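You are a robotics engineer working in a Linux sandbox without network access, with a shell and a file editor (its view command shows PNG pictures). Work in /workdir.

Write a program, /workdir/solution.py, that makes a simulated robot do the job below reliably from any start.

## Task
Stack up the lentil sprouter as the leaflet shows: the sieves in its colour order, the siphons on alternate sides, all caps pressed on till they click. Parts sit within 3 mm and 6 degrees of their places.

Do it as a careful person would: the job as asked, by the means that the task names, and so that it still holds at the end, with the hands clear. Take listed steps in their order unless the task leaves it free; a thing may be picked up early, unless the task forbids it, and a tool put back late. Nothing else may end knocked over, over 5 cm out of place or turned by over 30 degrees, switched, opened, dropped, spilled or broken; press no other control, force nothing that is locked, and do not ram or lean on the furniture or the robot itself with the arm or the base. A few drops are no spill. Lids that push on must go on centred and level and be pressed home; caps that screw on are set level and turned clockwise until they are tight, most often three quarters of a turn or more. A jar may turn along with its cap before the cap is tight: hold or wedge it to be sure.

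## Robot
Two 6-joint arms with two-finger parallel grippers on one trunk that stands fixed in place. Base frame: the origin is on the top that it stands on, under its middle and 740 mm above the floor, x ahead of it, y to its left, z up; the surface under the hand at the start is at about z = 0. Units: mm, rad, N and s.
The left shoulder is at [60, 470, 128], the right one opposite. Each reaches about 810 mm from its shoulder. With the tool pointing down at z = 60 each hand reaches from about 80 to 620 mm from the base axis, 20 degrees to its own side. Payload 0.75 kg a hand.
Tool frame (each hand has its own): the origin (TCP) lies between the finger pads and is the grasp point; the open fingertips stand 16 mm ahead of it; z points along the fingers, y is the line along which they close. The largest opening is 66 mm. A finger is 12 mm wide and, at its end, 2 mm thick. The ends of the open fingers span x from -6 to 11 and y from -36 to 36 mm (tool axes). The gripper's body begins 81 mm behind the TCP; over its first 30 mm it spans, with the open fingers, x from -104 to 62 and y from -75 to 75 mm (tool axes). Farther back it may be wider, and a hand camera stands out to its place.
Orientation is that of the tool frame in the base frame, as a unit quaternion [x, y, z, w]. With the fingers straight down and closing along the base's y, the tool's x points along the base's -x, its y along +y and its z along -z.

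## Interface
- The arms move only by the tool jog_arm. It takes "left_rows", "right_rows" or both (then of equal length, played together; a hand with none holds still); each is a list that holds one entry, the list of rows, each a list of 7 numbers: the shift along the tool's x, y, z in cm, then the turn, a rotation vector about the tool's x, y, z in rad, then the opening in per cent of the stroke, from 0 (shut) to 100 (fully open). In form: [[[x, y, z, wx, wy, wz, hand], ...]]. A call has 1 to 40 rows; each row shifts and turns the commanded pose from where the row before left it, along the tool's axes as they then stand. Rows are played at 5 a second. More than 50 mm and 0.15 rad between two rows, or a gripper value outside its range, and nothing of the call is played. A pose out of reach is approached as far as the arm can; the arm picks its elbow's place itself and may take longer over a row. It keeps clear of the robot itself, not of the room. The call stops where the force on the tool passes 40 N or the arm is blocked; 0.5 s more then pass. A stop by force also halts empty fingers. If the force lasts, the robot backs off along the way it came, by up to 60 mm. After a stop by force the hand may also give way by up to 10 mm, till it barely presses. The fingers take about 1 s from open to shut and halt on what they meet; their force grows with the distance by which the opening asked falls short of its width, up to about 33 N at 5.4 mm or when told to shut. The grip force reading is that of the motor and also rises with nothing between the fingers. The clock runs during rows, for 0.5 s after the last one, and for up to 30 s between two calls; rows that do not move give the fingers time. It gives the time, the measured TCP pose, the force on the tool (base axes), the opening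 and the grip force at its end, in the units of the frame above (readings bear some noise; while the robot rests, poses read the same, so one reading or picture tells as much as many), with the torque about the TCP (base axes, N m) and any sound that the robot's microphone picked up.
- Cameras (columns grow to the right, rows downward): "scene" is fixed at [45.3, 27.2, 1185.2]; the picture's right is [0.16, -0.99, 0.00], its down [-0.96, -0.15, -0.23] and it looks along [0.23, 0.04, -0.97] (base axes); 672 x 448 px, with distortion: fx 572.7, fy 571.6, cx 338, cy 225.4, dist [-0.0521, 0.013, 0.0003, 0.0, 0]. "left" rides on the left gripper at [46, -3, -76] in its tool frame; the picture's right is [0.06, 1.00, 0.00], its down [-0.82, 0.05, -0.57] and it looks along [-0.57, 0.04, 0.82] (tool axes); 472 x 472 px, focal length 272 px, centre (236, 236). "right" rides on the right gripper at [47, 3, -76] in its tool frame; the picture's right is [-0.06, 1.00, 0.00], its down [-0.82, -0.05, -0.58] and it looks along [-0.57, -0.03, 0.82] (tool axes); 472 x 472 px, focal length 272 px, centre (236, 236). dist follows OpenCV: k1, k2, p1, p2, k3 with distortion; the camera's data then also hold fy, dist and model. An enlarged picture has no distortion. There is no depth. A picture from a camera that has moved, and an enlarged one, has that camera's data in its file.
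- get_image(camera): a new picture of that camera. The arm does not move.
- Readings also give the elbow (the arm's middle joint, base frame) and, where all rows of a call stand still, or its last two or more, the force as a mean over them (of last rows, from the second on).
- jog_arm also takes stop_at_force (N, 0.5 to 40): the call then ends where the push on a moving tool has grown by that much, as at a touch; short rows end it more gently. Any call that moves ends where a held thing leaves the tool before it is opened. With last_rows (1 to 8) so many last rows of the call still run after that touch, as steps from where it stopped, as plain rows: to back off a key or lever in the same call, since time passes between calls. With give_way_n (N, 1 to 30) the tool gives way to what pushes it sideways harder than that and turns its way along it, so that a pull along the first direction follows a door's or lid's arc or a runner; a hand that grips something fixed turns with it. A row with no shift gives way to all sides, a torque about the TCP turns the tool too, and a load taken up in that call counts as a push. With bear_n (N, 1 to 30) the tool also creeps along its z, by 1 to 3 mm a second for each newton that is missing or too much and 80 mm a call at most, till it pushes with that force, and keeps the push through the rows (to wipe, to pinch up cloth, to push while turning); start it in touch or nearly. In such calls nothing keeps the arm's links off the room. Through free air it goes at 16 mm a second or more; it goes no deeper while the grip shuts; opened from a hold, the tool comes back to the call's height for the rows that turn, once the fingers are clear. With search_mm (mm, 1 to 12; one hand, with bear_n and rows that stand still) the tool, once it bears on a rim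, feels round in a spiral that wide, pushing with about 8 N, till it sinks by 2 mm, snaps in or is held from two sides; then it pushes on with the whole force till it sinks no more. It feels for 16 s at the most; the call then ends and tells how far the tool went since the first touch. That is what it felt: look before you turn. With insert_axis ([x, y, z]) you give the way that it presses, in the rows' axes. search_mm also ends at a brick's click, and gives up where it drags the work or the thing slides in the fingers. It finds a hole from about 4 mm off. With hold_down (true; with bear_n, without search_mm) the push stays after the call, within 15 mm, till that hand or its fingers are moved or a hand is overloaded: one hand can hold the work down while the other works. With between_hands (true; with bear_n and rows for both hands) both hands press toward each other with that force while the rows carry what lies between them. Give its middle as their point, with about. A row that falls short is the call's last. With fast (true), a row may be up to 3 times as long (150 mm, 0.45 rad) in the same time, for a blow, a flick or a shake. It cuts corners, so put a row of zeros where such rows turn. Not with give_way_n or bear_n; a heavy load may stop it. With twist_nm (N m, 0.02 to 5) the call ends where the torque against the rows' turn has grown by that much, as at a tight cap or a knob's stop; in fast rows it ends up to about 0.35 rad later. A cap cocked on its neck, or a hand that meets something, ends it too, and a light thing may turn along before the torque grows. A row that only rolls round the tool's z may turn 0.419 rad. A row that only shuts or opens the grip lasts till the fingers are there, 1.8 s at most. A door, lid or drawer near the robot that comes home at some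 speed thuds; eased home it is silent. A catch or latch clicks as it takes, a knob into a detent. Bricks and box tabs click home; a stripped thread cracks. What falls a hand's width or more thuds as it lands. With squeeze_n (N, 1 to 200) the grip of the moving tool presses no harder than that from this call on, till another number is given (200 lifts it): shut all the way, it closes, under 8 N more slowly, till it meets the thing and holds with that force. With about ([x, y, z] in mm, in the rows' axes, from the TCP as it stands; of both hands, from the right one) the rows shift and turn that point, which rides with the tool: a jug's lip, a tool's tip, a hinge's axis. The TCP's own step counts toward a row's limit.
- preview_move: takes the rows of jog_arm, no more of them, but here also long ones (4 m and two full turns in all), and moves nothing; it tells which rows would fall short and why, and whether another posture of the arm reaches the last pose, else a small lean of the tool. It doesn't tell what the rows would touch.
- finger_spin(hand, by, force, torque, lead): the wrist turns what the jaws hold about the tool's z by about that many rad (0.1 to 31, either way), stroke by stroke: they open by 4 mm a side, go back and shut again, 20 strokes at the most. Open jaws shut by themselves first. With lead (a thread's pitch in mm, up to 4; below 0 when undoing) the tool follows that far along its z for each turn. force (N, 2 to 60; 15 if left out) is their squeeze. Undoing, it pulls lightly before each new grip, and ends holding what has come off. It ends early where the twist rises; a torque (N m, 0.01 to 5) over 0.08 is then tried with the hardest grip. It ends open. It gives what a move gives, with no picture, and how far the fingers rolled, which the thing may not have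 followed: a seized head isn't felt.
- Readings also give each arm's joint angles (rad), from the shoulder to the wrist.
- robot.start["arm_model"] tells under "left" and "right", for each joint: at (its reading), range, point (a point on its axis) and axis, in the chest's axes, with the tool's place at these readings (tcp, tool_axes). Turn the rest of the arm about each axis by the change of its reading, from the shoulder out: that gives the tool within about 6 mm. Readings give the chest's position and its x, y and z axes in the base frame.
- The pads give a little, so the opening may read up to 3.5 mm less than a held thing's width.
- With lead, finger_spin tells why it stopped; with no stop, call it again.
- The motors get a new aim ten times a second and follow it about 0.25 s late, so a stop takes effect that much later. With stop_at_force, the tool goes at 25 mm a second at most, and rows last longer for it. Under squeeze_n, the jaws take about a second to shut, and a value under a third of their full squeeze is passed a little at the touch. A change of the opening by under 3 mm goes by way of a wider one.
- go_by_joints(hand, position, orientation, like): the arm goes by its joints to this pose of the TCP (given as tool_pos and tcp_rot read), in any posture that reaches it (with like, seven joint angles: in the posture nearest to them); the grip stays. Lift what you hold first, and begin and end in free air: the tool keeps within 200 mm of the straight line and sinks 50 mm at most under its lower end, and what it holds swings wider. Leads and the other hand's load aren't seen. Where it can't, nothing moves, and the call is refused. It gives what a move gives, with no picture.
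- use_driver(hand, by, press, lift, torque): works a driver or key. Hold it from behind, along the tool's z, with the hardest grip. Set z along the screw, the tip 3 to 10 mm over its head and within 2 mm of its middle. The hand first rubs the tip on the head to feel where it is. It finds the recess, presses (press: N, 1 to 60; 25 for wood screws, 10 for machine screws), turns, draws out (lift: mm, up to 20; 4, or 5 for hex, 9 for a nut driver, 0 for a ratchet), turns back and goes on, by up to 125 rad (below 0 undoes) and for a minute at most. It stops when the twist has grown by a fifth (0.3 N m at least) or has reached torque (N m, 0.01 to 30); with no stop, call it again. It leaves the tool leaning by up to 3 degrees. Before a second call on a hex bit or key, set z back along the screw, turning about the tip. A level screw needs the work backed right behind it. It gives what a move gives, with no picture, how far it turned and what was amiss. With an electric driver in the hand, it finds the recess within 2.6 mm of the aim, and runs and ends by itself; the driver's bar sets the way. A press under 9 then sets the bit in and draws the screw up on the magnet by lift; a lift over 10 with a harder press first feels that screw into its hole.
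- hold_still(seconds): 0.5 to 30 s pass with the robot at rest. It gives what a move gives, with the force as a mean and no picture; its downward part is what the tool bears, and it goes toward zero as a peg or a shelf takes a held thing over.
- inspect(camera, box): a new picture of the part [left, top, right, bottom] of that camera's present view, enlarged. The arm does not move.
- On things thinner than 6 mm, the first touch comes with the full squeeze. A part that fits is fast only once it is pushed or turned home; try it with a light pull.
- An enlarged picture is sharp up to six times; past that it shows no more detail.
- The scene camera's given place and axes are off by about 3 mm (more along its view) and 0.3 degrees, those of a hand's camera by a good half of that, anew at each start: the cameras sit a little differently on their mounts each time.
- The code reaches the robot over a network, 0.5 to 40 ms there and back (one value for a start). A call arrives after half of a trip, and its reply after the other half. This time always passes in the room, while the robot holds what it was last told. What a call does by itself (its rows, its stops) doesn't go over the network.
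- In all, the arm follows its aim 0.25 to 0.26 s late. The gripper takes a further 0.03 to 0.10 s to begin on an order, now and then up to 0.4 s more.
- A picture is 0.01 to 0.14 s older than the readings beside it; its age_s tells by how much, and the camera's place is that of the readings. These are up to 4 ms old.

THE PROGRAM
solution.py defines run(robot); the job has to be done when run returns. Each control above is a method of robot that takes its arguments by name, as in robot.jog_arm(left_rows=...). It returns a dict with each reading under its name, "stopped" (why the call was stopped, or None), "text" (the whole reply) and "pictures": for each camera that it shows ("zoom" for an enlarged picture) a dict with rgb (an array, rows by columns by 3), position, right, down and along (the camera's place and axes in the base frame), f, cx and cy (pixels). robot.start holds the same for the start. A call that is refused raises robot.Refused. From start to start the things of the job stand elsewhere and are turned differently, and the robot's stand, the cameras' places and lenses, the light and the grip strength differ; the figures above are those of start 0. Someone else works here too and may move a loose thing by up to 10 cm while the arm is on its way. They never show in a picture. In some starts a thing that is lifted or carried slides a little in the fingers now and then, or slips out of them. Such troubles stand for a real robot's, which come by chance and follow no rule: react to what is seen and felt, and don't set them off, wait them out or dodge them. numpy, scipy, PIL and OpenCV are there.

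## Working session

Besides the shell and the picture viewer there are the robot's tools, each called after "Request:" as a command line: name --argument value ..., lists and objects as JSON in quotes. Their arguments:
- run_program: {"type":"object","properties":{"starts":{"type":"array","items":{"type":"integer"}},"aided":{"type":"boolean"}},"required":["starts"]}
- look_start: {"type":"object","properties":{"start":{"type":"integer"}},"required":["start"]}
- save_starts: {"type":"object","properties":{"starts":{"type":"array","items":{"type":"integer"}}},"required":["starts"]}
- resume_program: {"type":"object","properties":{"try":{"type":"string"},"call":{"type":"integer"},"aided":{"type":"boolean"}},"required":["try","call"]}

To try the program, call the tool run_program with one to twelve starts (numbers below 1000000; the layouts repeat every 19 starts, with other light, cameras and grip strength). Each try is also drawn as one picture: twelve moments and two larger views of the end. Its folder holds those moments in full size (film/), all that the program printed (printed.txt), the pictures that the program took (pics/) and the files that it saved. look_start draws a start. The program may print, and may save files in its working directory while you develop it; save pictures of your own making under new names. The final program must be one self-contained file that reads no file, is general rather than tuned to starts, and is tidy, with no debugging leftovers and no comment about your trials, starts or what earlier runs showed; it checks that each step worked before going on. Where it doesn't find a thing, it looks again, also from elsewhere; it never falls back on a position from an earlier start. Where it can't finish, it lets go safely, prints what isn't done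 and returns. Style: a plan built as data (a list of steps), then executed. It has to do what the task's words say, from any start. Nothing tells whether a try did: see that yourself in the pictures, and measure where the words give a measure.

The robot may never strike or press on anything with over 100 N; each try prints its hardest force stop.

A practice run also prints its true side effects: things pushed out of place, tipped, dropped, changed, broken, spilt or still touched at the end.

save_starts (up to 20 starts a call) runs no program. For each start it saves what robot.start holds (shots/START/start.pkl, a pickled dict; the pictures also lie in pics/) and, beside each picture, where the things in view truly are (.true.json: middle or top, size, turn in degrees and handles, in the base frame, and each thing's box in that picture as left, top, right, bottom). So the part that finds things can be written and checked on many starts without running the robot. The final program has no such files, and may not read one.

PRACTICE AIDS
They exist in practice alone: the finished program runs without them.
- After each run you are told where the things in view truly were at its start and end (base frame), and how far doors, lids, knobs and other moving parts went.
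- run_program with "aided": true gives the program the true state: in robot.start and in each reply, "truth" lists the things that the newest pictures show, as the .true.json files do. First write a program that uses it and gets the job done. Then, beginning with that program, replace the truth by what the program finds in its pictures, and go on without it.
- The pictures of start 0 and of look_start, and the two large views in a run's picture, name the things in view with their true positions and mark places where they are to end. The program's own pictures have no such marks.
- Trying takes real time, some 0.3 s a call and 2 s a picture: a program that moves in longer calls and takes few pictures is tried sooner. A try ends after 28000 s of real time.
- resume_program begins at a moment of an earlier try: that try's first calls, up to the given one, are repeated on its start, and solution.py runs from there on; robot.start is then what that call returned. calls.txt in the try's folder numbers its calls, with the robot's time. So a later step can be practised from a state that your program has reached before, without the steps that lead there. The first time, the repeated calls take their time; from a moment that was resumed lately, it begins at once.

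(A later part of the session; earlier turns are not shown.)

```bash
cd /workdir && cat src/e_belief.py src/f_cell.py
```

```text
# ---------------------------------------------------------------- what is believed

class Trouble(Exception):
    """A step did not work; it may be tried again."""


class Belief:
    """One Kalman filter over the errors of the arms, the cameras and the things."""

    def __init__(self):
        self.doubt = np.zeros((0, 0))
        self.members = []

    def enrol(self, member, doubt):
        self.members.append(member)
        self.doubt = block_diag(self.doubt, doubt)
        return np.arange(len(self.doubt) - len(doubt), len(self.doubt))

    def fade(self, slot, kept, fresh):
        self.doubt[slot] *= kept
        self.doubt[:, slot] *= kept
        self.doubt[np.ix_(slot, slot)] += (1 - kept ** 2) * fresh

    def loosen(self, bodies, doubt):
        """Allows that these bodies have moved as one, about the place of the first."""
        rates = np.zeros((len(self.doubt), 6))
        for body in bodies:
            rates[body.slot] = lever(body.local[:3, 3] - bodies[0].local[:3, 3])
        self.doubt += rates @ doubt @ rates.T

    def between(self, body, other):
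        """How the errors show in the pose of body relative to other, and that pose's doubt."""
        rates = body.rates() - lever(body.place - other.frame[:3, 3]) @ other.rates()
        return rates, rates @ self.doubt @ rates.T

    def absorb(self, rates, step, information, pull):
        """Takes in a fit that lay step away from what was expected; far ones count less."""
        noise = spread(0.15 + 0.05 * norm(step[:3]), 0.1 * DEG + 0.05 * norm(step[3:]))
        gain = self.doubt @ rates.T @ inv(np.eye(6) + information @ (rates @ self.doubt @ rates.T + noise))
        change = gain @ (information @ step + pull)
        self.doubt -= gain @ information @ rates @ self.doubt
        self.doubt = (self.doubt + self.doubt.T) / 2
        for member in self.members:
            member.correct(change[member.slot])

    def tie(self, body, other, seat, play):
        """Takes in that body has the pose seat on other, but for some play."""
        self.absorb(self.between(body, other)[0], offset(other.frame @ seat, body.frame), inv(play), 0)


class Body:
    """Something with a pose, in the room or riding on a hand."""

    def __init__(self, belief, local, doubt, hand=None, shape=None):
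        self.belief, self.local, self.hand, self.shape = belief, local, hand, shape
        self.slot = belief.enrol(self, doubt)
        self.merit = 0.0        # how well it has matched its shape
        self.facing = 0.0       # how sure it is that its ends are not mixed up

    @property
    def frame(self):
        return self.hand.frame @ self.local if self.hand else self.local

    @property
    def place(self):
        return self.frame[:3, 3]

    def rates(self):
        if self.hand is None:
            return np.eye(6, len(self.belief.doubt), self.slot[0])
        tool = self.hand.frame
        rates = lever(self.place - tool[:3, 3]) @ self.hand.rates()
        rates[:, self.slot] = twice(tool)
        return rates

    def correct(self, step):
        self.local = nudged(self.local, step)

    def pass_to(self, hand):
        """From now on it rides on that hand or, with None, rests in the room."""
        frame, change = self.frame, np.eye(len(self.belief.doubt))
        change[self.slot] = (twice(hand.frame).T @ self.belief.between(self, hand)[0] if hand
                             else self.rates())
        self.belief.doubt = change @ self.belief.doubt @ change.T
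        self.hand, self.local = hand, inv(hand.frame) @ frame if hand else frame


# ---------------------------------------------------------------- looking

class Fingertips:
    """The edges of the fingers that their own camera sees; it stands in for a Shape."""

    EDGES = (((7, 0, 15.8), (-0.9, 0, 15.8), (0, -1, 0)),
             ((-2.44, 0.15, 14.3), (-14.9, 3.6, -20.2), (0, -1, 0)),
             ((8.16, 1.98, 14.8), (12.72, 13.43, -9.2), (1, 0, 0)))

    def __init__(self, gap):
        self.gap = gap
        self.solids = self.opaque = [self]

    def outline(self, _):
        pieces = [np.array(np.broadcast_arrays(np.linspace(a, b, 16) + (0, self.gap / 2, 0),
                                               unit(np.subtract(b, a)), out)) * (1, side, 1)
                  for a, b, out in self.EDGES for side in (1, -1)]
        return np.concatenate(pieces, axis=1)

    @staticmethod
    def tint(_):
        return -unit(np.ones(3))

    @staticmethod
    def hides(points, *_):
        return np.zeros(len(points), bool)


ON_TABLE = spread((6, 6, 0.2), (0.002, 0.002, 0.1))


def slots_along_y(view, frame):
    """Above zero if a sieve's slots run along its y axis, below zero if along its x axis."""
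    ticks = np.arange(-28, 28, 0.5)
    points = apply(frame, np.dstack(np.meshgrid(ticks, ticks, [5.0])))
    hidden = ~view.sees(points.reshape(-1, 3)).reshape(points.shape[:2])
    if view.scale(frame[:3, 3]) < 1.2 or hidden.mean() > 0.35:
        return 0.0
    grey = np.log(sample(view.rgb, view.pixels(points)).mean(2) + 25)
    fine = np.ma.array(cv2.GaussianBlur(grey, (0, 0), 0.7) - cv2.GaussianBlur(grey, (0, 0), 1.6), mask=hidden)
    across, along = (np.ma.median(fine, axis)[hidden.mean(axis) < 0.5].std() for axis in (0, 1))
    return (across - along) / (across + along + 0.01)


class Cell:
    """The robot and what it has seen of the table."""

    def __init__(self, robot):
        self.robot, self.belief = robot, Belief()
        self.overview = robot.start["pictures"]["scene"]
        self.lens = Body(self.belief, camera_of(self.overview), spread(4, 0.35 * DEG))
        self.arms = [Arm(self, "left", 1), Arm(self, "right", -1)]
        self.things = []
        self.stack = []
        self.last_seen = {}
        self.clicked = False
        self.leeway = 0.0       # the share of the usual margins that moves may use up

    def allow_less_room(self):
        self.leeway = min(self.leeway + 0.45, 0.9)

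    def call(self, name, **arguments):
        reply = getattr(self.robot, name)(**arguments)
        for arm in self.arms:
            arm.note(arm.tool_in(reply))
            arm.gap = reply[arm.name + "_finger_gap"]
        for sound in re.findall("snap|pop", reply.get("heard", "")):
            self.clicked = sound == "snap"
        return reply

    def all_of(self, shape):
        return [thing for thing in self.things if thing.shape is shape]

    def view_from(self, arm):
        view = View(self.robot.get_image(camera=arm.name)["pictures"][arm.name], arm.lens)
        view.balls = arm.other.balls(arm.other.joints, arm.other.gap)
        if arm.lens.merit < 3 and arm.gap > STROKE - 2:
            tips = Body(self.belief, np.eye(4), spread(0.05, 0.001), arm, Fingertips(arm.gap))
            arm.lens.merit += self.measure(view, tips).support
        for side in (1, -1):
            pixels = view.pixels(apply(arm.frame, (FINGER + (0, arm.gap / 2, 0)) * (1, side, 1)))
            cv2.fillConvexPoly(view.blocked, cv2.convexHull(np.round(pixels).astype(np.int32)), 1)
        return view

    def zoom(self, point, scale):
        """The scene camera's view round a point, with about scale pixels to a millimetre."""
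        whole = View(self.overview, self.lens)
        size = np.array(whole.blocked.shape[::-1])
        half = size / 2 * np.clip(whole.scale(point) / scale, 1 / 6, 1)
        aside = whole.pixels(point) - whole.centre
        bent = 1 + self.overview.get("dist", [0])[0] * min(norm(aside / whole.focal), 1) ** 2
        middle = np.clip(whole.centre + aside * bent, half, size - half)
        box = np.r_[middle - half, middle + half].round(1).tolist()
        view = View(self.robot.inspect(camera="scene", box=box)["pictures"]["zoom"], self.lens)
        view.balls = np.vstack([arm.balls(arm.joints, arm.gap) for arm in self.arms])
        return view

    def tiles(self):
        """Enlarged views that together show as much of the table as the scene camera can."""
        spots = np.array(list(itertools.product(*[spaced(low + 60, high - 60, 40)
                                                  for low, high in TABLE], [20])))
        whole = View(self.overview, self.lens)
        spots = spots[whole.shows(whole.pixels(spots), 20)]
        while len(spots):
            pixels = whole.pixels(spots)
            inner = np.outer([whole.scale(spot) for spot in spots], (250, 150))
            within = (abs(pixels[:, None] - pixels) < inner[:, None]).all(2)
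            best = (within.sum(1) * within[:, pixels.sum(1).argmin()]).argmax()
            yield self.zoom(spots[best], 1.1)
            spots = spots[~within[best]]

    def covers(self, view, frame, but=None):
        """The things that may stand between the camera and a pose."""
        ray = unit(view.eye - frame[:3, 3])
        return [(thing.shape.screens, thing.frame) for thing in self.things if thing is not but
                and norm(np.cross(thing.place - frame[:3, 3], ray)) < 1.8 * thing.shape.girth + 90]

    def share_in_sight(self, view, thing):
        return contour(view, thing.shape, thing.frame, self.covers(view, thing.frame, thing))[3]

    def sight(self, view, thing, slack=0.0):
        """Looks for a thing near its expected pose; slack is a further doubt of that pose."""
        doubt = self.belief.between(thing, view.lens)[1] + spread(0.2, 0.15 * DEG) + slack
        view.camera = view.lens.frame
        self.claim_rims(view, but=thing)
        return locate(view, thing.shape, thing.frame, doubt, self.covers(view, thing.frame, thing))

    def claim_rims(self, view, but):
        """Marks the bright rims of the topmost and of a held tray, which other outlines cling to."""
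        view.claimed[:] = 0
        for tray in self.all_of(TRAY):
            if tray is not but and (tray.hand or tray in self.carriers()[-1:]):
                for pixel in np.round(view.pixels(contour(view, TRAY, tray.frame)[0])).astype(int):
                    cv2.circle(view.claimed, pixel.tolist(), 2, 0.7, -1)

    def measure(self, view, thing, enough=0.55):
        """Learns from a thing's outline if enough of it shows where it is expected."""
        found = self.sight(view, thing)
        if found.support > enough:
            trust = found.support ** 2
            self.belief.absorb(self.belief.between(thing, view.lens)[0], offset(found.pose, thing.frame),
                               trust * found.information, trust * found.pull)
            view.camera = view.lens.frame
        return found

    def track(self, view, things, slack):
        """Measures the first of things that may, all as one, have moved by about slack."""
        thing = things[0]
        turn = twice(thing.hand.frame) if thing.hand else np.eye(6)
        still = self.sight(view, thing).support
        if still < 0.9 and thing.shape.girth * view.scale(thing.place) > 16 \
                and self.sight(view, thing, turn @ slack @ turn.T).support > max(still + 0.1, 0.6):
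            trace("moved", thing.shape.name, still)
            self.belief.loosen(things, slack)
            self.measure(view, thing)
        return self.review(view, [thing]).get(thing, Fit(thing.frame))

    def tell_ends_apart(self, view, thing, found):
        """Turns a thing's pose round if its marks match better that way."""
        turn = flat(0, 0, 0, thing.shape.period)
        if thing.shape in SIEVES.values():
            evidence = slots_along_y(view, found.pose)
        else:
            other = found.pose @ turn
            evidence = found.share * (found.detail - fit(
                view, thing.shape, other, spread(0.3, 0.3 * DEG), (), other, 1).detail)
        thing.facing += evidence * view.scale(thing.place) ** 2
        if thing.facing < 0:
            thing.local, thing.facing = thing.local @ turn, -thing.facing

    def review(self, view, things=None):
        """Measures these things, or all that the picture should show well; returns the fits."""
        shares = {thing: view.sees(apply(thing.frame, thing.shape.skin)).mean()
                  for thing in things or self.loose() + self.carriers()[-1:]}
        fits = {}
        for thing in sorted(shares, key=lambda thing: -shares[thing] * len(thing.shape.skin)):
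            if shares[thing] > (0 if things else 0.6) and view.scale(thing.place) > 0.5:
                fits[thing] = found = self.measure(view, thing, 0.5 if things else 0.7)
                if found.support > 0.7 and thing.shape.period and thing in self.loose():
                    self.tell_ends_apart(view, thing, found)
        return fits

    def take_stock(self, view):
        """Forgets the loose things that the picture shows to be gone, and looks for missing ones."""
        fits = self.review(view)
        for thing in self.loose():
            if thing in fits and fits[thing].support < 0.5 and self.share_in_sight(view, thing) > 0.7:
                self.forget(thing)
        self.discover([view])
        show("stock")

    def forget(self, thing):
        trace("forget", thing.shape.name, thing.place)
        self.last_seen[thing.shape] = thing.place
        self.things.remove(thing)

    def carriers(self):
        """The parts of the stack on which others are set, from the bottom up."""
        return [thing for thing in self.stack if thing.shape in (PAN, TRAY, LID)]

    def loose(self):
        return [thing for thing in self.things
                if thing.shape is not LEAFLET and not thing.hand and thing not in self.stack]

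    def missing(self):
        return [shape for shape, count in PARTS.items() if len(self.all_of(shape)) < count]

    def taken(self, shape, frame):
        """Whether a known thing stands where this one would."""
        return any(norm(thing.place[:2] - frame[:2, 3]) < 0.7 * (thing.shape.girth + shape.girth)
                   for thing in self.things if not thing.hand and thing.shape is not LEAFLET)

    def sightings(self, view, shape, guesses):
        """The merit and the pose, relative to the camera, of each guess that proves right."""
        for guess in guesses:
            rates = lever(guess[:3, 3] - view.eye) @ view.lens.rates()
            found = locate(view, shape, guess, ON_TABLE / 3 + rates @ self.belief.doubt @ rates.T,
                           self.covers(view, guess))
            merit = found.support * found.share ** 0.4
            part_of_another = shape.colour == "green" and found.overrun > 0.15
            if merit > 0.7 and colour_of(found.colour) == shape.colour and not part_of_another:
                yield merit, inv(view.camera) @ found.pose

    def discover(self, views, height=0.0):
        """Looks all over these pictures for the parts that are missing."""
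        sightings = []
        for view, shape in itertools.product(views, self.missing()):
            view.camera = view.lens.frame
            guesses = [guess for guess in likely_places(view, shape, PARTS[shape] + 4, height)
                       if not self.taken(shape, guess) and view.scale(guess[:3, 3]) > 0.6]
            sightings += [(*sighting, view, shape) for sighting in self.sightings(view, shape, guesses)]
        for _, seen, view, shape in sorted(sightings, key=lambda sighting: -sighting[0]):
            view.camera = view.lens.frame
            frame = view.camera @ seen
            ray = frame[:3, 3] - view.eye
            frame = flat(*(view.eye + ray * (height - view.eye[2]) / ray[2]), yaw_of(frame))
            if shape in self.missing() and not self.taken(shape, frame):
                self.add(view, shape, frame, ON_TABLE)

    def add(self, view, shape, frame, doubt):
        self.things.append(Body(self.belief, frame, doubt, shape=shape))
        self.review(view, self.things[-1:])
        trace("add", shape.name, frame[:3, 3])

    def discover_leaflet(self, view):
        """The leaflet leans back somewhere along the far side of the table."""
        facing_robot = flat(0, 0, 0, -90 * DEG) @ pose(turn=rot((60 * DEG, 0, 0)))
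        doubt = spread((50, 110, 3), np.array([0.3, 1, 6]) * DEG)
        found = locate(view, LEAFLET, shifted(facing_robot, (TABLE[0][1] - 110, 60, 140)), doubt)
        if found.support > 0.6 and found.share > 0.35:
            self.add(view, LEAFLET, found.pose, spread(4, DEG))


def read_panel(view, frame, level):
    """A sieve's colour and whether its siphon is on the right; None if that is unclear.

    The leaflet has three rows of five panels, and every second one from the third on adds a
    sieve: it shows in the panel's list of parts and again in the drawing.
    """
    row, column = divmod(2 + 2 * level, 5)
    points = apply(frame, np.dstack(np.meshgrid(80 * column - 200 + np.arange(80),
                                                117.6 - 86.4 * row - np.arange(44), [0])))
    panel = hue_of(sample(view.rgb, view.pixels(points)))
    panel -= np.median(panel, axis=(0, 1))
    listed, drawing = panel[3:14, 33:52].reshape(-1, 2), panel[22:]
    hue = listed[np.argsort(-norm(listed, axis=1))[:30]].mean(0)
    drawn = (norm(drawing, axis=2) > norm(hue) / 2) & (unit(drawing) @ unit(hue) > 0.93)
    if norm(hue) < 0.13 or drawn.sum() < 40 or not view.sees(points[::4, 10:71:4].reshape(-1, 3)).all():
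        return None
    colour = max(SIEVES, key=lambda name: hue @ unit(np.subtract(COLOURS[name][0], COLOURS["white"][0])))
    return colour, np.median(np.nonzero(drawn)[1]) < 40
```

```bash
cd /workdir && cat src/g_plan.py
```

```text
# ---------------------------------------------------------------- grasps and ways

FIXTURES = [(Shape("fixture", "white", [solid]), flat(*place)) for solid, place in (
    (block(900, 1500, 1, -100, 0), (330, 50)),
    (post(110, 0, 90), (0, 0)), (post(70, 0, 900), (-5, 0)),
    *itertools.product((post(200, 0, 8), post(135, 0, 85)), ((60, 470), (60, -470))))]
WALL = Shape("wall", "white", [block(2000, 2000, 1, 0, 2000)])
PAD = np.array([2.5, 0.0, 9.0])
LEANS = np.arange(-48, 49, 8) * DEG
LIFT = 65.0                         # the length of the straight way to and from a grasp
TAKING, LETTING_GO = 17.0, 7.0      # how much wider than a thing the fingers then open
AWKWARD = 9.0                       # the cost of a route at which a detour is considered


def walls(cell):
    """The table stands in a corner; its walls may begin just beyond the outermost things."""
    far, left = np.max([(740, 610), *[thing.place[:2] + thing.shape.girth + 60 for thing in cell.things
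                                      if thing.shape is not LEAFLET]], axis=0)
    return [(WALL, flat(far + 1000, 0)), (WALL, flat(0, left + 1000)), (WALL, flat(0, -1680))]


class Obstacles:
    """What an arm must keep clear of."""

    def __init__(self, arm, without=(), extra=(), leeway=0.0):
        bodies = [*FIXTURES, *walls(arm.cell), *extra]
        bodies += [(thing.shape, thing.frame) for thing in arm.cell.things
                   if thing.hand is not arm and thing not in without]
        self.hulls = np.vstack([shape.hull for shape, _ in bodies]).T[..., None]
        self.backs = np.array([inv(frame) for shape, frame in bodies for _ in shape.hull])
        self.arm, self.leeway = arm, max(leeway, arm.cell.leeway)

    def room(self, balls):
        """The free distance round each ball."""
        x, y, z = (self.backs[:, :3, :3] @ balls[:, :3].T + self.backs[:, :3, 3:]).transpose(1, 0, 2)
        centre, _, long, wide, inner, bottom, outer, top = self.hulls
        dx, dy = abs(x - centre) - long, abs(y) - wide
        radius = np.hypot(np.maximum(dx, 0), np.maximum(dy, 0)) + np.minimum(np.maximum(dx, dy), 0)
        aside = np.maximum(radius - outer, np.where(inner > FILLED, inner - radius, FILLED))
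        above = np.maximum(z - top, bottom - z)
        apart = np.hypot(np.maximum(aside, 0), np.maximum(above, 0))
        return (apart + np.minimum(np.maximum(aside, above), 0)).min(0) - balls[:, 3]

    def cost(self, tool, gap, away):
        """How awkward it is to come to a tool pose from that far away; infinite if impossible."""
        ends = np.array([self.arm.joints_for(tool), self.arm.joints_for(shifted(tool, away))])
        slack = np.minimum(ends - LOWEST, HIGHEST - ends).min(0)
        if slack.min() < -0.1 * self.leeway or np.ptp(ends, axis=0).max() > 1.2 + self.leeway:
            return np.inf
        balls = np.vstack([self.arm.balls(joints, min(gap, STROKE)) for joints in ends])
        spare = (self.room(balls) / (1.5 + 0.25 * balls[:, 3])).min()
        if spare < 1 - self.leeway:
            return np.inf
        return 3 / spare ** 2 + 3 * np.exp(-slack / (0.1, 0.1, 0.25, 0.1, 0.1, 0.1)).sum() \
            + 0.05 * ends[0, 5] ** 2

    def best_grasps(self, frame, options, away, spare):
        """For each family the cost and its cheapest grasp at frame, the fingers open by spare."""
        best = {}
        for grasp in options:
            cost = self.cost(frame @ grasp.tool, grasp.width + spare, away)
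            if cost < best.get(grasp.family, [np.inf])[0]:
                best[grasp.family] = cost, grasp
        return best


@dataclass(eq=False)
class Grasp:
    tool: np.ndarray        # in the thing's frame
    width: float
    family: tuple           # grasps of one family differ only by a symmetry of the thing
    cost: float


@cache
def grasps(shape, from_below=False):
    if shape is TRAY:
        holds = [((x, y, 30), 3, turn + half, cost) for side in (1, -1) for half in (0, 180)
                 for x, y, turn, cost in ((0, side * 41.1, 0, 0), (25, side * 41.1, 0, 0.8),
                                          (-25, side * 41.1, 0, 0.8), (side * 58.6, 0, 90, 0.5))]
    elif shape is LID:
        holds = [((HANDLE_X, 0, 22), width, turn + half, cost) for half in (0, 180)
                 for width, turn, cost in ((13.5, 90, 0), (35, 0, 1.5))]
    elif shape is FUNNEL:
        holds = [((0, 0, 6), 50, 0, 0) if from_below else ((0, 0, 39.5), 12, 0, 0)]
    elif shape in (CAP, VENT):
        holds = [((0, 0, 13 if shape is CAP else 11.5), 2 * shape.girth, 0, 0)]
    else:
        holds = [((0, 0, 15), 12, turn, 0) for turn in range(0, 180, 20)]
    upright = np.eye(4) if from_below else DOWN
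    return [Grasp(way @ flat(*point, turn * DEG) @ upright @ pose(turn=rot((0, -lean, 0))) @ pose(-PAD),
                  width, (index, lean), cost + ((lean + 4 * DEG) / (26 * DEG)) ** 2)
            for index, (point, width, turn, cost) in enumerate(holds)
            for way in shape.turns for lean in LEANS]


@dataclass
class Route:
    """One arm's share in bringing a thing somewhere."""

    cost: float = np.inf
    arm: Arm = None
    grasp: Grasp = None
    target: np.ndarray = None


def cheapest(routes):
    return min(routes, key=lambda route: route.cost, default=Route())


def joined(arm, takes, puts, target):
    """The best route that takes a thing with one of takes and leaves it with one of puts."""
    return cheapest([Route(grasp.cost + cost + puts[family][0], arm, grasp, target)
                     for family, (cost, grasp) in takes.items() if family in puts])


def direct_route(cell, thing, source, target, rise, extra=()):
    routes, options = [], grasps(thing.shape, target[2, 2] < 0)
    for arm in cell.arms:
        obstacles = Obstacles(arm, [thing], extra)
        puts = obstacles.best_grasps(target, options, UP * rise, LETTING_GO)
        fitting = [grasp for grasp in options if grasp.family in puts]
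        routes.append(joined(arm, obstacles.best_grasps(source, fitting, UP * LIFT, TAKING), puts, target))
    return cheapest(routes)


def free_poses(cell, thing):
    """Poses for a thing on free parts of the table, those handiest for both arms first."""
    spots = np.array(list(itertools.product(range(120, 480, 20), range(-400, 401, 20))), float)
    room = np.full(len(spots), 60.0)
    for shape, frame in FIXTURES[1:] + [(t.shape, t.frame) for t in cell.things if t is not thing]:
        apart = norm(spots[:, None] - apply(frame, shape.skin)[:, :2], axis=2).min(1)
        room = np.minimum(room, apart - norm(thing.shape.skin[:, :2], axis=1).max())
        room[norm(spots - frame[:2, 3], axis=1) < shape.girth] = 0
    reach = np.max([norm(spots - arm.shoulder[:2], axis=1) for arm in cell.arms], axis=0)
    from_stack = norm(spots - cell.stack[0].place[:2], axis=1)
    chosen = []
    for index in np.argsort(reach - 2 * room - np.minimum(from_stack, 200)):
        if room[index] > 10 and all(norm(spots[index] - spot) > 70 for spot in chosen):
            chosen.append(spots[index])
    yaws = yaw_of(cell.stack[0].frame) + np.arange(0, 2 * np.pi / thing.shape.ways, np.pi / 2)
    return [flat(*spot, 0, yaw) for spot in chosen for yaw in yaws]


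def relay_route(cell, thing, target, rise):
    """The best route to a free place from which the thing can then be taken to target."""
    best = Route()
    for stop in free_poses(cell, thing):
        route = direct_route(cell, thing, thing.frame, stop, LIFT)
        if route.cost < best.cost:
            route.cost += direct_route(cell, thing, stop, target, rise).cost
            best = cheapest([best, route])
        if best.cost < AWKWARD:
            break
    return best


def between_balls(some, others):
    return (norm(some[:, None, :3] - others[:, :3], axis=2) - some[:, 3:] - others[:, 3]).min()


def hand_over_routes(giver, thing, takes, target, rise):
    """The giver's and the taker's routes that turn a thing over between their hands.

    takes holds the giver's possible grasps; the taker comes from the thing's other end.
    """
    taker, from_below = giver.other, target[2, 2] < 0
    giving, taking = Obstacles(giver, [thing]), Obstacles(taker, [thing])
    puts = taking.best_grasps(target, grasps(thing.shape, from_below), UP * rise, LETTING_GO)
    given = [grasp for grasp in grasps(thing.shape, not from_below) if grasp.family in takes]
    taken = [grasp for grasp in grasps(thing.shape, from_below) if grasp.family in puts]
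    toward_giver = np.array([0, giver.side, 0])
    turn = rot((np.pi / 2 * giver.side * (-1 if from_below else 1), 0, 0))
    pairs = [(Route(), Route())]
    for place in itertools.product((170, 230), (-50, 0, 50), (300, 380, 460)):
        meeting = pose(place, turn)
        gives = giving.best_grasps(meeting, given, toward_giver * LIFT, TAKING)
        first = joined(giver, takes, gives, meeting)
        second = joined(taker, taking.best_grasps(meeting, taken, -toward_giver * LIFT, TAKING), puts, target)
        if first.arm and second.arm:
            hands = [arm.balls(arm.joints_for(meeting @ grasp.tool), STROKE)
                     for arm, grasp in ((giver, gives[first.grasp.family][1]), (taker, second.grasp))]
            if between_balls(*[balls[balls[:, 3] > 15] for balls in hands]) > 40:
                pairs.append((first, second))
    return min(pairs, key=lambda pair: pair[0].cost + pair[1].cost)


def lookouts(arm, sights, busy, slant):
    """Two postures from which an arm's camera sees each group of points in sights.

    They look past the busy balls, about slant off the upright and as nearly crosswise as can be.
    """
    obstacles, points = Obstacles(arm), np.vstack(sights)
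    middle = (points.min(0) + points.max(0)) / 2
    toward = np.arctan2(*(middle - arm.shoulder)[1::-1])
    camera_to_tool = pose(turn=rot((0, 20 * DEG, 0))) @ pose(-arm.mount[:3, 3])
    best = {}
    for bearing, flatter, farther, roll in itertools.product(
            np.arange(-90, 91, 15) * DEG, (0, 10, -10, 20), (0, 45, 110), (0, 50, -50, 100, -100)):
        tool = flat(*middle, toward + bearing) @ pose(turn=rot((0, -slant - flatter * DEG, 0))) \
            @ DOWN @ flat(0, 0, -200 - farther, roll * DEG) @ camera_to_tool
        cost, so_far = (flatter / 11) ** 2 + farther / 40, best.get(bearing, [np.inf])[0]
        if cost > so_far or (cost := cost + obstacles.cost(tool, STROKE, 0 * UP)) >= so_far:
            continue
        joints, eye = arm.joints_for(tool), apply(tool, arm.mount[:3, 3])
        cost += sum(4 * behind_balls(busy[0], sight, eye).mean() for sight in sights)
        if cost < so_far and between_balls(arm.balls(joints, STROKE), np.vstack(busy)) > 30:
            best[bearing] = cost, joints
    if not best:
        raise Trouble(f"the {arm.name} hand has no place to look from")
    pair = min(itertools.combinations_with_replacement(best, 2),
               key=lambda two: best[two[0]][0] + best[two[1]][0] + 8 * np.cos(two[0] - two[1]) ** 2)
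    trace("lookouts", [(round(b / DEG), round(best[b][0], 1)) for b in pair])
    return [best[bearing][1] for bearing in sorted(pair, key=lambda bearing: -best[bearing][0])]


def detours(arm, goal):
    """Postures by way of which an arm might get to goal: drawn in, raised or strewn about."""
    vias = []
    for joints in (arm.joints, goal):
        tool = arm.tool_at(joints)
        inward = unit((arm.shoulder - tool[:3, 3]) * (1, 1, 0))
        beside = [arm.joints_for(shifted(tool, inward * back + UP * up))
                  for back in (0, 50, 120, 220) for up in (0, 40, 100, 170, 240) if back or up]
        vias += [via for via in beside if abs(via - joints).max() < 2]
    strewn = np.random.default_rng(0).normal((0, -0.2, 0.1, 0, 0, 0), 0.3, (30, 6))
    return np.clip([*vias, *np.linspace(arm.joints, goal, 30) + strewn], LOWEST, HIGHEST)


def way_to(arm, goal):
    """Joint waypoints that bring an arm and its load to goal, clear of everything."""
    obstacles, fence = Obstacles(arm), arm.other.balls(arm.other.joints, arm.other.gap)
    load = apply(arm.load.local, arm.load.shape.skin) if arm.load else np.zeros((0, 3))

    def room(joints):
        balls = np.vstack([arm.balls(joints, max(arm.gap, arm.opening)),
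                           np.c_[apply(arm.tool_at(joints), load), np.zeros(len(load))]])
        return min(obstacles.room(balls).min(), between_balls(balls, fence))

    def free(joints):
        return room(joints) > min(22 - 16 * obstacles.leeway,
                                  *[spare - 3 + 40 * abs(joints - end).max() for end, spare in ends])

    @cache
    def clear(a, b):
        count = int((abs(nodes[b] - nodes[a]) * (25, 25, 25, 12, 12, 7)).max()) + 2
        return all(map(free, np.linspace(nodes[a], nodes[b], count)))

    ends = [(joints, room(joints)) for joints in (arm.joints, goal)]
    nodes = np.array([arm.joints, goal, *filter(free, detours(arm, goal))])
    lengths = norm((nodes[:, None] - nodes) * (2, 2, 2, 1, 1, 0.3), axis=2) + 0.2
    for _ in range(600):
        left, onward = dijkstra(lengths, indices=1, return_predecessors=True)
        if left[0] == np.inf:
            break
        way = [0]
        while way[-1] != 1 and clear(way[-1], onward[way[-1]]):
            way.append(onward[way[-1]])
        if way[-1] == 1:
            return list(nodes[way[1:]])
        lengths[onward[way[-1]], way[-1]] = np.inf
    arm.cell.allow_less_room()
    raise Trouble(f"there is no clear way for the {arm.name} arm")
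```

```bash
cd /workdir && cat src/h_skills.py
```

```text
# ---------------------------------------------------------------- finding things

HOME = (0, 260, 300)
FIRST_LOOKS = ((40, 400, 250, 0, 0), (55, 500, 280, 20, 0), (60, 380, 200, 0, 90), (20, 430, 230, 10, -70))
READING = [(bearing, 330, 380, 33) for bearing in (25, 45, 5)]
SEARCH = [(bearing, radius, 270, (radius - 380) / 7)
          for radius, bearings in ((260, (10, 75)), (330, (85, 45, 0)), (410, (0, 40, 75)),
                                   (490, (68, 35, 0)), (560, (5, 30, 60)))
          for bearing in bearings]
PUSHED = spread((7, 7, 0), (0, 0, 6 * DEG))
SLIP = 1.5, 4 * DEG, 4.0


def travel(arm, joints):
    arm.get_in_step()
    arm.follow(way_to(arm, joints))


def go_home(arm):
    if abs(arm.joints - arm.posture(*HOME)).max() > 0.1:
        travel(arm, arm.posture(*HOME))


def look_from(arm, joints):
    arm.opening = STROKE
    travel(arm, joints)
    return arm.cell.view_from(arm)


def hand_views(stations):
    """A picture from each (arm, posture) that is free to be taken up."""
    for arm, posture in stations:
        joints = arm.posture(*posture)
        if not arm.load and Obstacles(arm).room(arm.balls(joints, STROKE)).min() > 30:
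            go_home(arm.other)
            yield look_from(arm, joints)


def views_round(cell, place):
    """Pictures of the whole table, beginning with those that show place."""
    def distance(station):
        arm, posture = station
        return norm(apply(arm.tool_at(arm.posture(*posture)), UP * posture[2])[:2] - place[:2])

    stations = sorted(itertools.product(cell.arms, SEARCH), key=distance)
    yield from hand_views(stations[:3])
    for arm in cell.arms:
        go_home(arm)
    yield from cell.tiles()
    yield from hand_views(stations[3:])


def survey(cell):
    """Finds all the parts; seeing them from several places also calibrates the arms."""
    cell.discover(list(cell.tiles()))
    for view in hand_views(itertools.product(cell.arms, FIRST_LOOKS)):
        cell.take_stock(view)
    views = hand_views(itertools.product(cell.arms[::-1], SEARCH))
    while cell.missing() and (view := next(views, None)):
        cell.take_stock(view)
    pan = find(cell, PAN)[0]
    if np.sin(yaw_of(pan.frame)) > 0:
        pan.local = pan.local @ flat(0, 0, 0, np.pi)
    pan.merit = 1.0
    cell.stack.append(pan)


def find(cell, shape):
    """The loose parts of that shape, after a search if one of them is unaccounted for."""
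    views = views_round(cell, cell.last_seen.get(shape, np.mean(TABLE, axis=1)))
    while shape in cell.missing() and (view := next(views, None)):
        cell.take_stock(view)
    things = [thing for thing in cell.loose() if thing.shape is shape]
    if not things:
        raise Trouble(f"no {shape.name} is to be seen")
    return things


def find_stack(cell):
    """Finds the stack by its topmost carrier after it has been moved."""
    stack, base = cell.stack, cell.carriers()[-1]
    cell.things, cell.stack = [thing for thing in cell.things if thing not in stack], []
    try:
        for view in views_round(cell, base.place):
            guesses = [guess for guess in likely_places(view, base.shape, 3, base.place[2])
                       if norm(guess[:3, 3] - base.place) < 160]
            for _, seen in cell.sightings(view, base.shape, guesses):
                frame = view.camera @ seen
                turn = wrap(yaw_of(frame) - yaw_of(base.frame), np.pi)
                move = flat(*frame[:2, 3], 0, turn) @ flat(*-base.place[:2])
                for thing in stack:
                    thing.local = move @ thing.local
                cell.belief.loosen(stack, PUSHED)
                base.merit = cell.measure(view, base).support
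                return
        raise Trouble("the stack is not to be seen")
    finally:
        cell.things, cell.stack = cell.things + stack, stack


def study_leaflet(cell):
    """From the bottom up, each sieve's colour and whether its siphon is on the right."""
    def views():
        yield cell.zoom(np.array([TABLE[0][1] - 100, 100, 130]), 0.7)
        for leaflet in cell.all_of(LEAFLET):
            yield cell.zoom(leaflet.place, 1.0)
        yield from hand_views(itertools.product(cell.arms, READING))

    for arm in cell.arms:
        go_home(arm)
    levels = [None] * len(SIEVES)
    for view in views():
        if not cell.all_of(LEAFLET):
            cell.discover_leaflet(view)
        for leaflet in cell.all_of(LEAFLET):
            found = cell.sight(view, leaflet)
            if found.support > 0.5:
                levels = [read_panel(view, found.pose, level) or old for level, old in enumerate(levels)]
        if all(levels):
            colours, sides = zip(*levels)
            if len(set(colours)) == len(SIEVES) and np.diff(sides).all():
                return levels
    raise Trouble("the leaflet could not be read")


# ---------------------------------------------------------------- handling things

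def settle(arm, tool, within, tries=4):
    """Steers the pads to within (sideways, upright) millimetres of a pose."""
    for left in reversed(range(tries)):
        arm.move(tool, pace=8)
        miss = apply(tool, PAD) - apply(arm.frame, PAD)
        trace("settle", miss)
        if norm(miss[:2]) < within[0] and abs(miss[2]) < within[1]:
            break
        if left == 2 and norm(miss) > 3.5:
            arm.lose_step()
            arm.get_in_step()


def play_between_pads(thing, shift, turn, drop=0.0):
    """The doubt of a held thing's pose if it can slide, sink and swivel between the pads."""
    doubt, down = spread((shift, 0.3, shift), (DEG, turn, DEG)), thing.hand.frame[2, :3]
    doubt[:3, :3] += np.outer(down, down) * drop ** 2
    if thing.shape in SIEVES.values():
        doubt[3:, 3:] += np.outer(thing.local[:3, 2], thing.local[:3, 2]) * (turn + DEG) ** 2
    spin = lever(thing.local[:3, 3] - PAD)
    return spin @ doubt @ spin.T


def attach(arm, thing, grasp):
    """The shut pads have centred the thing and squared it up."""
    thing.pass_to(arm)
    closing, axis = np.array([0.0, 1.0, 0.0]), thing.local[:3, 2]
    across = (thing.local @ grasp.tool)[:3, 1] if thing.shape.ways == 1 else closing - axis * axis[1]
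    point = apply(thing.local @ grasp.tool, PAD)
    thing.local = pose(point * (1, 0, 1), rot(np.cross(across, closing))) @ shifted(thing.local, -point)
    arm.cell.belief.fade(thing.slot, 0, play_between_pads(thing, 0.8, 1.2 * DEG))
    arm.load, arm.grasp = thing, grasp


def close_on(arm, thing, grasp, away):
    """Comes up to a thing from the direction away, looking as it goes, and grips it."""
    cell, name = arm.cell, thing.shape.name

    def before(distance):
        return shifted(thing.frame @ grasp.tool, away * distance)

    def check(enough):
        expected, view = thing.frame, cell.view_from(arm)
        found = check_hold(thing.hand, view) if thing.hand else cell.track(view, [thing], PUSHED)
        show("take")
        if found.support < enough:
            if not thing.hand:
                cell.forget(thing)
            raise Trouble(f"the {name} is not where it was seen")
        if norm(apply(inv(expected) @ thing.frame, thing.shape.skin) - thing.shape.skin, axis=1).max() > 20:
            raise Trouble(f"the {name} lies otherwise than it seemed to")

    arm.opening = min(grasp.width + 2 * TAKING, STROKE)
    travel(arm, arm.joints_for(before(LIFT)))
    check(0.62)
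    arm.opening = min(grasp.width + TAKING, STROKE)
    arm.move(before(26))
    check(0.5)
    settle(arm, before(0), (1.5, 2))
    arm.grip(0)
    trace("gap", arm.gap)
    if not max(grasp.width - 3.5, 1) < arm.gap < grasp.width + 1.5:
        arm.grip(min(arm.gap + TAKING, STROKE))
        raise Trouble(f"the fingers did not close on the {name}")
    attach(arm, thing, grasp)


def take(thing, route):
    go_home(route.arm.other)
    close_on(route.arm, thing, route.grasp, UP)
    route.arm.move(shifted(route.arm.frame, UP * LIFT), pace=16)
    check_grip(route.arm)


def check_grip(arm):
    if arm.load and arm.gap < 0.4 * arm.grasp.width:
        thing, arm.load = arm.load, None
        arm.cell.forget(thing)
        raise Trouble(f"the {thing.shape.name} slipped out of the fingers")


def check_hold(arm, view):
    """Makes sure that a thing is still held, and sees whether it has slid."""
    check_grip(arm)
    return arm.cell.track(view, [arm.load], play_between_pads(arm.load, *SLIP))


def look_at_load(arm):
    """Checks the hold with the hand's own camera, which sees too little of a tray for that."""
    check_grip(arm)
    if arm.load.shape is not TRAY:
        check_hold(arm, arm.cell.view_from(arm))
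        show("own")


def line_up(arm, target, away):
    """The tool pose at which the held thing, turned as suits the arm best, is at target."""
    thing, obstacles = arm.load, Obstacles(arm, leeway=0.7)
    options = [thing.local @ turn for turn in thing.shape.turns]
    costs = [obstacles.cost(target @ inv(local), arm.gap + LETTING_GO, away) for local in options]
    if min(costs) == np.inf:
        raise Trouble(f"the {thing.shape.name} cannot be brought to its place as it is held")
    thing.local = options[np.argmin(costs)]
    return target @ inv(thing.local)


def let_go(arm, away):
    thing = arm.load
    if thing.hand is arm:
        thing.pass_to(None)
    arm.load = None
    arm.grip(min(arm.gap + LETTING_GO + 1, STROKE))
    arm.move(shifted(arm.frame, away))


def hand_over(meeting, route):
    """The other arm brings its load to the pose meeting, where the route's arm takes it."""
    giver = route.arm.other
    away = np.array([0.0, giver.side, 0.0])
    travel(giver, giver.joints_for(line_up(giver, meeting, away * LIFT)))
    look_at_load(giver)
    close_on(route.arm, giver.load, route.grasp, -away)
    let_go(giver, away * LIFT)
    check_grip(route.arm)


def set_down(arm, target):
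    thing = arm.load
    travel(arm, arm.joints_for(shifted(line_up(arm, target, UP * LIFT), UP * LIFT)))
    look_at_load(arm)
    arm.move(shifted(target @ inv(thing.local), UP * 12))
    settle(arm, shifted(target @ inv(thing.local), -UP), (6, 1.5), tries=2)
    let_go(arm, UP * LIFT)
    thing.local = flat(*thing.place[:2], 0, yaw_of(thing.frame))
    arm.cell.belief.fade(thing.slot, 0, ON_TABLE / 4)


def put_aside(arm):
    """Sets whatever an arm holds down on a free part of the table, the way up that it stands."""
    thing = arm.load
    for thing.local, target in itertools.product((thing.local, inv(arm.grasp.tool)),
                                                 free_poses(arm.cell, thing)):
        if thing.local[2, 2] > 0:
            giving, taking = hand_over_routes(arm, thing, {arm.grasp.family: (0, arm.grasp)}, target, LIFT)
            if taking.arm:
                hand_over(giving.target, taking)
                return set_down(taking.arm, target)
        elif any(Obstacles(arm).cost(target @ inv(thing.local @ turn), arm.gap + TAKING, UP * LIFT)
                 < np.inf for turn in thing.shape.turns):
            return set_down(arm, target)
    raise Trouble(f"there is no place to set the {thing.shape.name} down")


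def choose(cell, step):
    """Of like parts the one that will be hardest to bring once the stack is tall."""
    things = find(cell, step.shape)
    highest = max(things, key=lambda thing: thing.place[2])
    if len(things) == 1 or highest.place[2] > RIM / 2:
        return highest
    base = cell.carriers()[-1].frame
    to_come = [(TRAY, shifted(base, UP * (RIM - FOOT) * level)) for level in range(1, len(things))]
    last = to_come[-1][1] @ flat(0, 0, 0, np.pi * len(to_come))

    def regret(thing):
        now = direct_route(cell, thing, thing.frame, base @ step.seat, step.rise).cost
        later = direct_route(cell, thing, thing.frame, last @ step.seat, step.rise, to_come).cost
        return min(later, 30) - min(now, 12) - norm(thing.place[:2] - base[:2, 3]) / 200

    return max(things, key=regret)


def fetch(cell, step):
    """Gets the step's part into a hand that can fit it; returns that arm."""
    thing, target = choose(cell, step), cell.carriers()[-1].frame @ step.seat
    if target[2, 2] < 0 < thing.frame[2, 2]:
        route, taking = min((hand_over_routes(arm, thing, Obstacles(arm, [thing]).best_grasps(
            thing.frame, grasps(thing.shape), UP * LIFT, TAKING), target, step.rise) for arm in cell.arms),
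            key=lambda pair: pair[0].cost + pair[1].cost)
        trace("hand over", route.cost, taking.cost, route.arm and (route.arm.name, route.grasp.family, taking.grasp.family, route.target[:3, 3]))
        if route.arm:
            take(thing, route)
            hand_over(route.target, taking)
            return taking.arm
    else:
        route = direct_route(cell, thing, thing.frame, target, step.rise)
        trace("route", thing.shape.name, thing.place, route.cost, route.arm and (route.arm.name, route.grasp.family))
        if route.cost > AWKWARD and (relay := relay_route(cell, thing, target, step.rise)).cost < route.cost:
            trace("relay", relay.cost, relay.arm.name, relay.target[:3, 3])
            take(thing, relay)
            set_down(relay.arm, relay.target)
            route = direct_route(cell, thing, thing.frame, target, step.rise)
        if route.arm:
            take(thing, route)
            return route.arm
    if cell.leeway > 0.5:
        cell.forget(thing)
    cell.allow_less_room()
    raise Trouble(f"no arm can bring the {thing.shape.name} to its place")
```

```bash
cd /workdir && cat src/i_job.py; cat dev/final.py dev/main.py dev/mk.sh
```

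```text
# ---------------------------------------------------------------- fitting a part

@dataclass
class Step:
    what: str
    shape: Shape
    seat: np.ndarray            # the part's pose on the pan, tray or lid that carries it
    entry: float                # the height over the seat at which the part can first touch
    clicks: bool = False
    slant: float = 48 * DEG     # how far from upright it is best watched
    lead_in: float = 0.0        # how far along x from its seat it is best put into the tray

    @property
    def rise(self):
        return self.entry + 22


def likeliest_aside(failures):
    """Where a part should go in, if it has not at these places beside its supposed seat."""
    grid = np.array(list(itertools.product(*[np.arange(-4, 4.1, 0.5)] * 2, [0])))
    chance = np.exp(-np.hypot(norm(grid, axis=1), 1))
    for failure in failures:
        chance *= 1 - 0.8 * np.exp(-(norm(grid - failure, axis=1) / 1.8) ** 2)
    return grid[chance.argmax()]


class Fitting:
    """One arm fits the part that it holds while the other hand's camera watches."""

    TRIES = 8

    def __init__(self, arm, step):
        self.arm, self.step, self.cell = arm, step, arm.cell
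        self.thing, self.base, self.pan = arm.load, arm.cell.carriers()[-1], arm.cell.stack[0]
        self.lookouts, self.aside = [], np.zeros(3)

    @property
    def target(self):
        return self.base.frame @ self.step.seat

    @property
    def clicked(self):
        return self.step.clicks and self.cell.clicked

    def over(self, height):
        lead_in = self.step.lead_in * (height > 2 * FOOT)
        return shifted(self.target @ flat(lead_in, 0) @ inv(self.thing.local), UP * height + self.aside)

    def misfit(self):
        """The part's way aside from its seat, and how far its highest point is above it."""
        skin = self.thing.shape.skin
        gaps = apply(self.thing.frame, skin) - apply(self.target, skin)
        trace("misfit", offset(self.thing.frame, self.target) / (1, 1, 1, DEG, DEG, DEG), gaps[:, 2].max().round(1), truth_of(self.thing, self.base))
        return gaps.mean(0) * (1, 1, 0), gaps[:, 2].max()

    def is_within(self, height):
        beside, above = self.misfit()
        return norm(beside) < 6 and above < height

    def check_base(self, view, slack):
        stack = sorted(self.cell.stack, key=lambda thing: thing is not self.base)
        found = self.cell.track(view, stack, slack)
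        if self.cell.share_in_sight(view, self.base) > 0.4:
            self.base.merit = found.support
            if found.support < SEEN:
                show("nobase")
                raise Trouble("the stack is not where it was seen")
        if self.base is not self.pan and self.cell.share_in_sight(view, self.pan) > 0.15:
            self.cell.measure(view, self.pan, 0.65)

    def allow_for_jolt(self):
        """A touch may have shifted the stack, and made it lean within the play of its trays."""
        self.cell.belief.loosen(self.cell.stack, PUSHED / 50)
        if self.base is not self.pan:
            self.cell.belief.loosen(self.cell.stack[1:], PUSHED / 50)

    def change_lookout(self):
        self.lookouts.reverse()
        return look_from(self.arm.other, self.lookouts[-1])

    def look(self, view):
        """Measures the part in free air, and its carrier."""
        self.check_base(view, PUSHED / 16)
        check_hold(self.arm, view)
        show("look")
        trace("", self.misfit()[1])

    def look_in_touch(self):
        """Measures the part while it may be pushed askew in the fingers."""
        self.cell.belief.loosen([self.thing], play_between_pads(self.thing, 0.7, 2 * DEG))
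        look_at_load(self.arm)
        check_hold(self.arm, self.cell.view_from(self.arm.other))
        show("touch")

    def bring(self):
        arm, step = self.arm, self.step
        if arm.side * (arm.frame[1, 3] - self.base.place[1]) < -40:
            go_home(arm)
        line_up(arm, self.target, UP * step.rise)
        postures = [arm.joints_for(self.over(height)) for height in (step.entry + 10, 0, step.rise + 30)]
        busy = [arm.balls(joints, arm.gap) for joints in (*postures, arm.joints)]
        sights = [apply(shifted(self.target, UP * (step.entry + 10)), self.thing.shape.skin),
                  apply(self.base.frame, self.base.shape.solids[0].rings[0][::9])]
        self.lookouts = lookouts(arm.other, sights, busy, step.slant)
        self.allow_for_jolt()
        self.check_base(self.change_lookout(), PUSHED)
        show("base")
        travel(arm, arm.joints_for(self.over(step.rise)))

    def aim(self):
        """Brings the part to just above where it goes in, watched from two sides."""
        arm = self.arm
        look_at_load(arm)
        self.look(self.cell.view_from(arm.other))
        if Obstacles(arm, leeway=0.9).cost(self.over(0), arm.gap, 0 * UP) == np.inf:
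            raise Trouble(f"the {self.thing.shape.name} has slid too far in the fingers")
        arm.move(self.over(self.step.entry + 10))
        self.look(self.change_lookout())
        settle(arm, self.over(self.step.entry + 3), (1, 3))

    def sink(self):
        """Lowers the part until it rests; tells whether it has gone into its seat."""
        if self.step.lead_in:
            self.arm.move(self.over(self.step.entry - 9), pace=3)
            self.look_in_touch()
            if self.misfit()[1] > self.step.entry - 3:
                return False
            settle(self.arm, self.over(FOOT + 4), (1.5, 3), tries=2)
        for _ in range(2):
            if not self.is_within(1.5):
                self.arm.move(self.over(-1.5), pace=3)
            if self.clicked:
                return True
        self.look_in_touch()
        return self.is_within(0.65 * FOOT)

    def press(self, force):
        """Bears straight down with that force, then eases off."""
        arm = self.arm
        reply = arm.play([arm.told(arm.aim)] * 10, bear_n=force, insert_axis=(-arm.frame[2, :3]).tolist())
        trace("press", force, reply.get("heard"), reply[arm.name + "_force"])
        arm.get_in_step()
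        arm.move(arm.frame)

    def press_with_fingertips(self):
        """Pushes on the top of a cap that stands on its peg, until it is heard to click."""
        arm, top = self.arm, self.thing.shape.skin[:, 2].max()
        tip = (PAD[0] - np.clip(20 * arm.frame[2, 0], -4, 4), 0, FINGER[0, 2])
        ready = shifted(arm.frame, apply(self.target, UP * (top + 3)) - apply(arm.frame, tip))
        clear = arm.frame
        arm.grip(0)
        for force in (12, 18, 26):
            if not self.clicked:
                settle(arm, ready, (1, 2))
                self.press(force)
                arm.move(shifted(arm.frame, UP * 10))
        arm.move(clear)

    def straighten(self):
        """Steers the seated part to its place over the pan, so that the trays' play does not add up."""
        self.aside = (self.pan.place - self.base.place) * (1, 1, 0)
        trace("lean", -self.aside, self.misfit()[0] - self.aside)
        if norm(self.misfit()[0] - self.aside) > 1.2:
            settle(self.arm, self.over(-0.5), (1, 3), tries=2)
            self.cell.belief.loosen(self.cell.stack[1:] or [self.pan], PUSHED / 25)
            self.cell.belief.tie(self.thing, self.base, self.step.seat, spread((1.2, 1.2, 9), 9 * DEG))

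    def check_seat(self):
        """Makes sure that the part, free of the fingers, sits in its seat."""
        for look in (lambda: self.cell.view_from(self.arm.other), self.change_lookout):
            self.cell.belief.loosen([self.thing], spread((1.5, 1.5, 2), 2 * DEG))
            self.cell.review(look(), [self.thing])
            show("end")
            if self.is_within(0.6 * FOOT):
                return
        raise Trouble(f"the {self.thing.shape.name} does not sit level in its place")

    def release(self):
        """Presses the part home if it is a cap, and lets go of it."""
        if self.step.clicks and not self.clicked:
            self.press(14)
        self.straighten()
        let_go(self.arm, UP * (self.step.entry + 25))
        if self.step.clicks and not self.clicked:
            self.press_with_fingertips()
        if not self.clicked:
            self.check_seat()
        self.allow_for_jolt()
        self.cell.belief.tie(self.thing, self.base, self.step.seat, SEATED)
        self.thing.merit = 1.0
        self.cell.stack.append(self.thing)

    def carry_out(self):
        self.bring()
        failures, self.cell.clicked = [], False
        while len(failures) < self.TRIES:
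            self.aim()
            if self.sink():
                return self.release()
            beside, above = self.misfit()
            failures.append(beside)
            self.aside = likeliest_aside(failures)
            trace("RETRY", self.aside)
            self.arm.move(shifted(self.arm.frame, UP * max(self.step.entry + 16 - above, 10)))
            self.allow_for_jolt()
            self.cell.belief.loosen([self.thing], play_between_pads(self.thing, 0.7, 2 * DEG))
        raise Trouble(f"the {self.thing.shape.name} would not go into its place")


SEEN = 0.45
SEATED = spread((0.7, 0.7, 0.2), (0.15 * DEG, 0.15 * DEG, 0.6 * DEG))


# ---------------------------------------------------------------- the job

ATTEMPTS = 7


def make_plan(levels):
    """The leaflet's steps. The pan's x axis points to the robot's right, a tray's to its siphon."""
    plan, facing_right = [], True
    for level, (colour, on_right) in enumerate(levels, 1):
        turn = 0 if on_right == facing_right else np.pi
        plan += [
            Step(f"tray {level}", TRAY, flat(0, 0, RIM - FOOT, turn), FOOT),
            Step(f"{colour} sieve", SIEVES[colour], flat(BED_X, 0, FLOOR), RIM - FLOOR, lead_in=3),
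            Step(f"siphon cap {level}", CAP, flat(SIPHON_X, 0, FLOOR), SIPHON_TOP - FLOOR, clicks=True)]
        facing_right = on_right
    return plan + [
        Step("lid", LID, flat(0, 0, RIM - FOOT), FOOT),
        Step("funnel", FUNNEL, flat(COLLAR_X, 0, COLLAR_TOP + FUNNEL_NECK) @ DOWN,
             FUNNEL_TIP - FUNNEL_NECK, slant=62 * DEG),
        Step("vent cap", VENT, flat(VENT_X, 0, LID_TOP), VENT_TOP - LID_TOP, clicks=True)]


def draw_back(arm):
    """Gets a hand out from among the things after its work was broken off."""
    balls = arm.balls(arm.joints, arm.gap)
    if between_balls(balls, arm.other.balls(arm.other.joints, arm.other.gap)) < 30 and not arm.load:
        arm.move(shifted(arm.frame, (0, arm.side * LIFT, 0)))
    elif Obstacles(arm).room(balls).min() < 25:
        for up in (50, 30, 15):
            if arm.joints_for(shifted(arm.frame, UP * up))[2] > LOWEST[2] - 0.1:
                arm.move(shifted(arm.frame, UP * up))
                break


def clear_hands(cell):
    """Leaves both hands empty and in free air."""
    for arm in cell.arms:
        if arm.load and arm.gap < 0.4 * arm.grasp.width:
            cell.forget(arm.load)
            arm.load = None
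        draw_back(arm)
    if cell.stack and cell.carriers()[-1].merit < SEEN:
        find_stack(cell)
    for arm in cell.arms:
        if arm.load:
            go_home(arm.other)
            put_aside(arm)


def persist(cell, action, *arguments):
    """Does an action, clearing up and starting it afresh whenever it runs into trouble."""
    for attempt in range(1, ATTEMPTS + 1):
        try:
            if attempt > 1:
                clear_hands(cell)
            return action(cell, *arguments)
        except (Trouble, cell.robot.Refused) as trouble:
            trace("TROUBLE", trouble)
            if attempt == ATTEMPTS:
                raise Trouble(trouble) from trouble


def do_step(cell, step):
    Fitting(fetch(cell, step), step).carry_out()
    cell.leeway = 0.0


def withdraw(cell):
    clear_hands(cell)
    for arm in cell.arms:
        go_home(arm)


def run(robot):
    cell, plan = Cell(robot), None
    try:
        plan = make_plan(persist(cell, study_leaflet))
        persist(cell, survey)
        while plan:
            persist(cell, do_step, plan[0])
            del plan[0]
        print("The sprouter is stacked up.")
    except Trouble as trouble:
        undone = ", ".join(step.what for step in plan) if plan else "the whole stack"
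        print(f"Stopped, as {trouble}. Not done: {undone}.")
    try:
        persist(cell, withdraw)
    except Trouble as trouble:
        print(f"The hands are not clear, as {trouble}.")
import glob,re
s=''.join(open(f).read() for f in sorted(glob.glob('/workdir/src/*.py')))
s=re.sub(r'^ *(trace|show)\(.*\n','',s,flags=re.M).rstrip()+'\n'
s=s.replace('        reply = arm.play([arm.told','        arm.play([arm.told')
open('/workdir/solution.py','w').write(s)
print(len(s.splitlines()),'lines; long:',[(i+1,len(l)) for i,l in enumerate(s.splitlines()) if len(l)>110])
LAST=18
import traceback
_call=Cell.call
def call(s,name,**kw):
    r=_call(s,name,**kw)
    if r.get('heard') or r['stopped']: trace('REPLY',r.get('heard'),r['stopped'])
    return r
Cell.call=call
def run(robot):
    keep_journal()
    cell,st=begin(robot)
    try:
        if st is None:
            levels=persist(cell,study_leaflet);trace(levels);persist(cell,survey);k0=0
        else: k0,levels=st
        plan=make_plan(levels)
        for k in range(k0,min(LAST,len(plan))):
            checkpoint(cell,(k,levels));trace('STEP',plan[k].what,REC[0].log[-1][2]['time'],round(time.process_time()))
            persist(cell,do_step,plan[k])
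        trace('DONE')
    except Trouble as e: trace('GAVE UP',e)
    except Exception: trace('CRASH',traceback.format_exc())
    try: persist(cell,withdraw)
    except Exception: trace('CRASH',traceback.format_exc())
    finally: REC[0].save()
#!/bin/bash
# mk.sh main.py [run call]
cd /workdir; { cat src/*.py; if [ -n "$2" ]; then echo "RESUME=('$2',$3)"; else echo "RESUME=None"; fi; cat dev/rec.py $1; } > solution.py; python3 -c "import solution"
```

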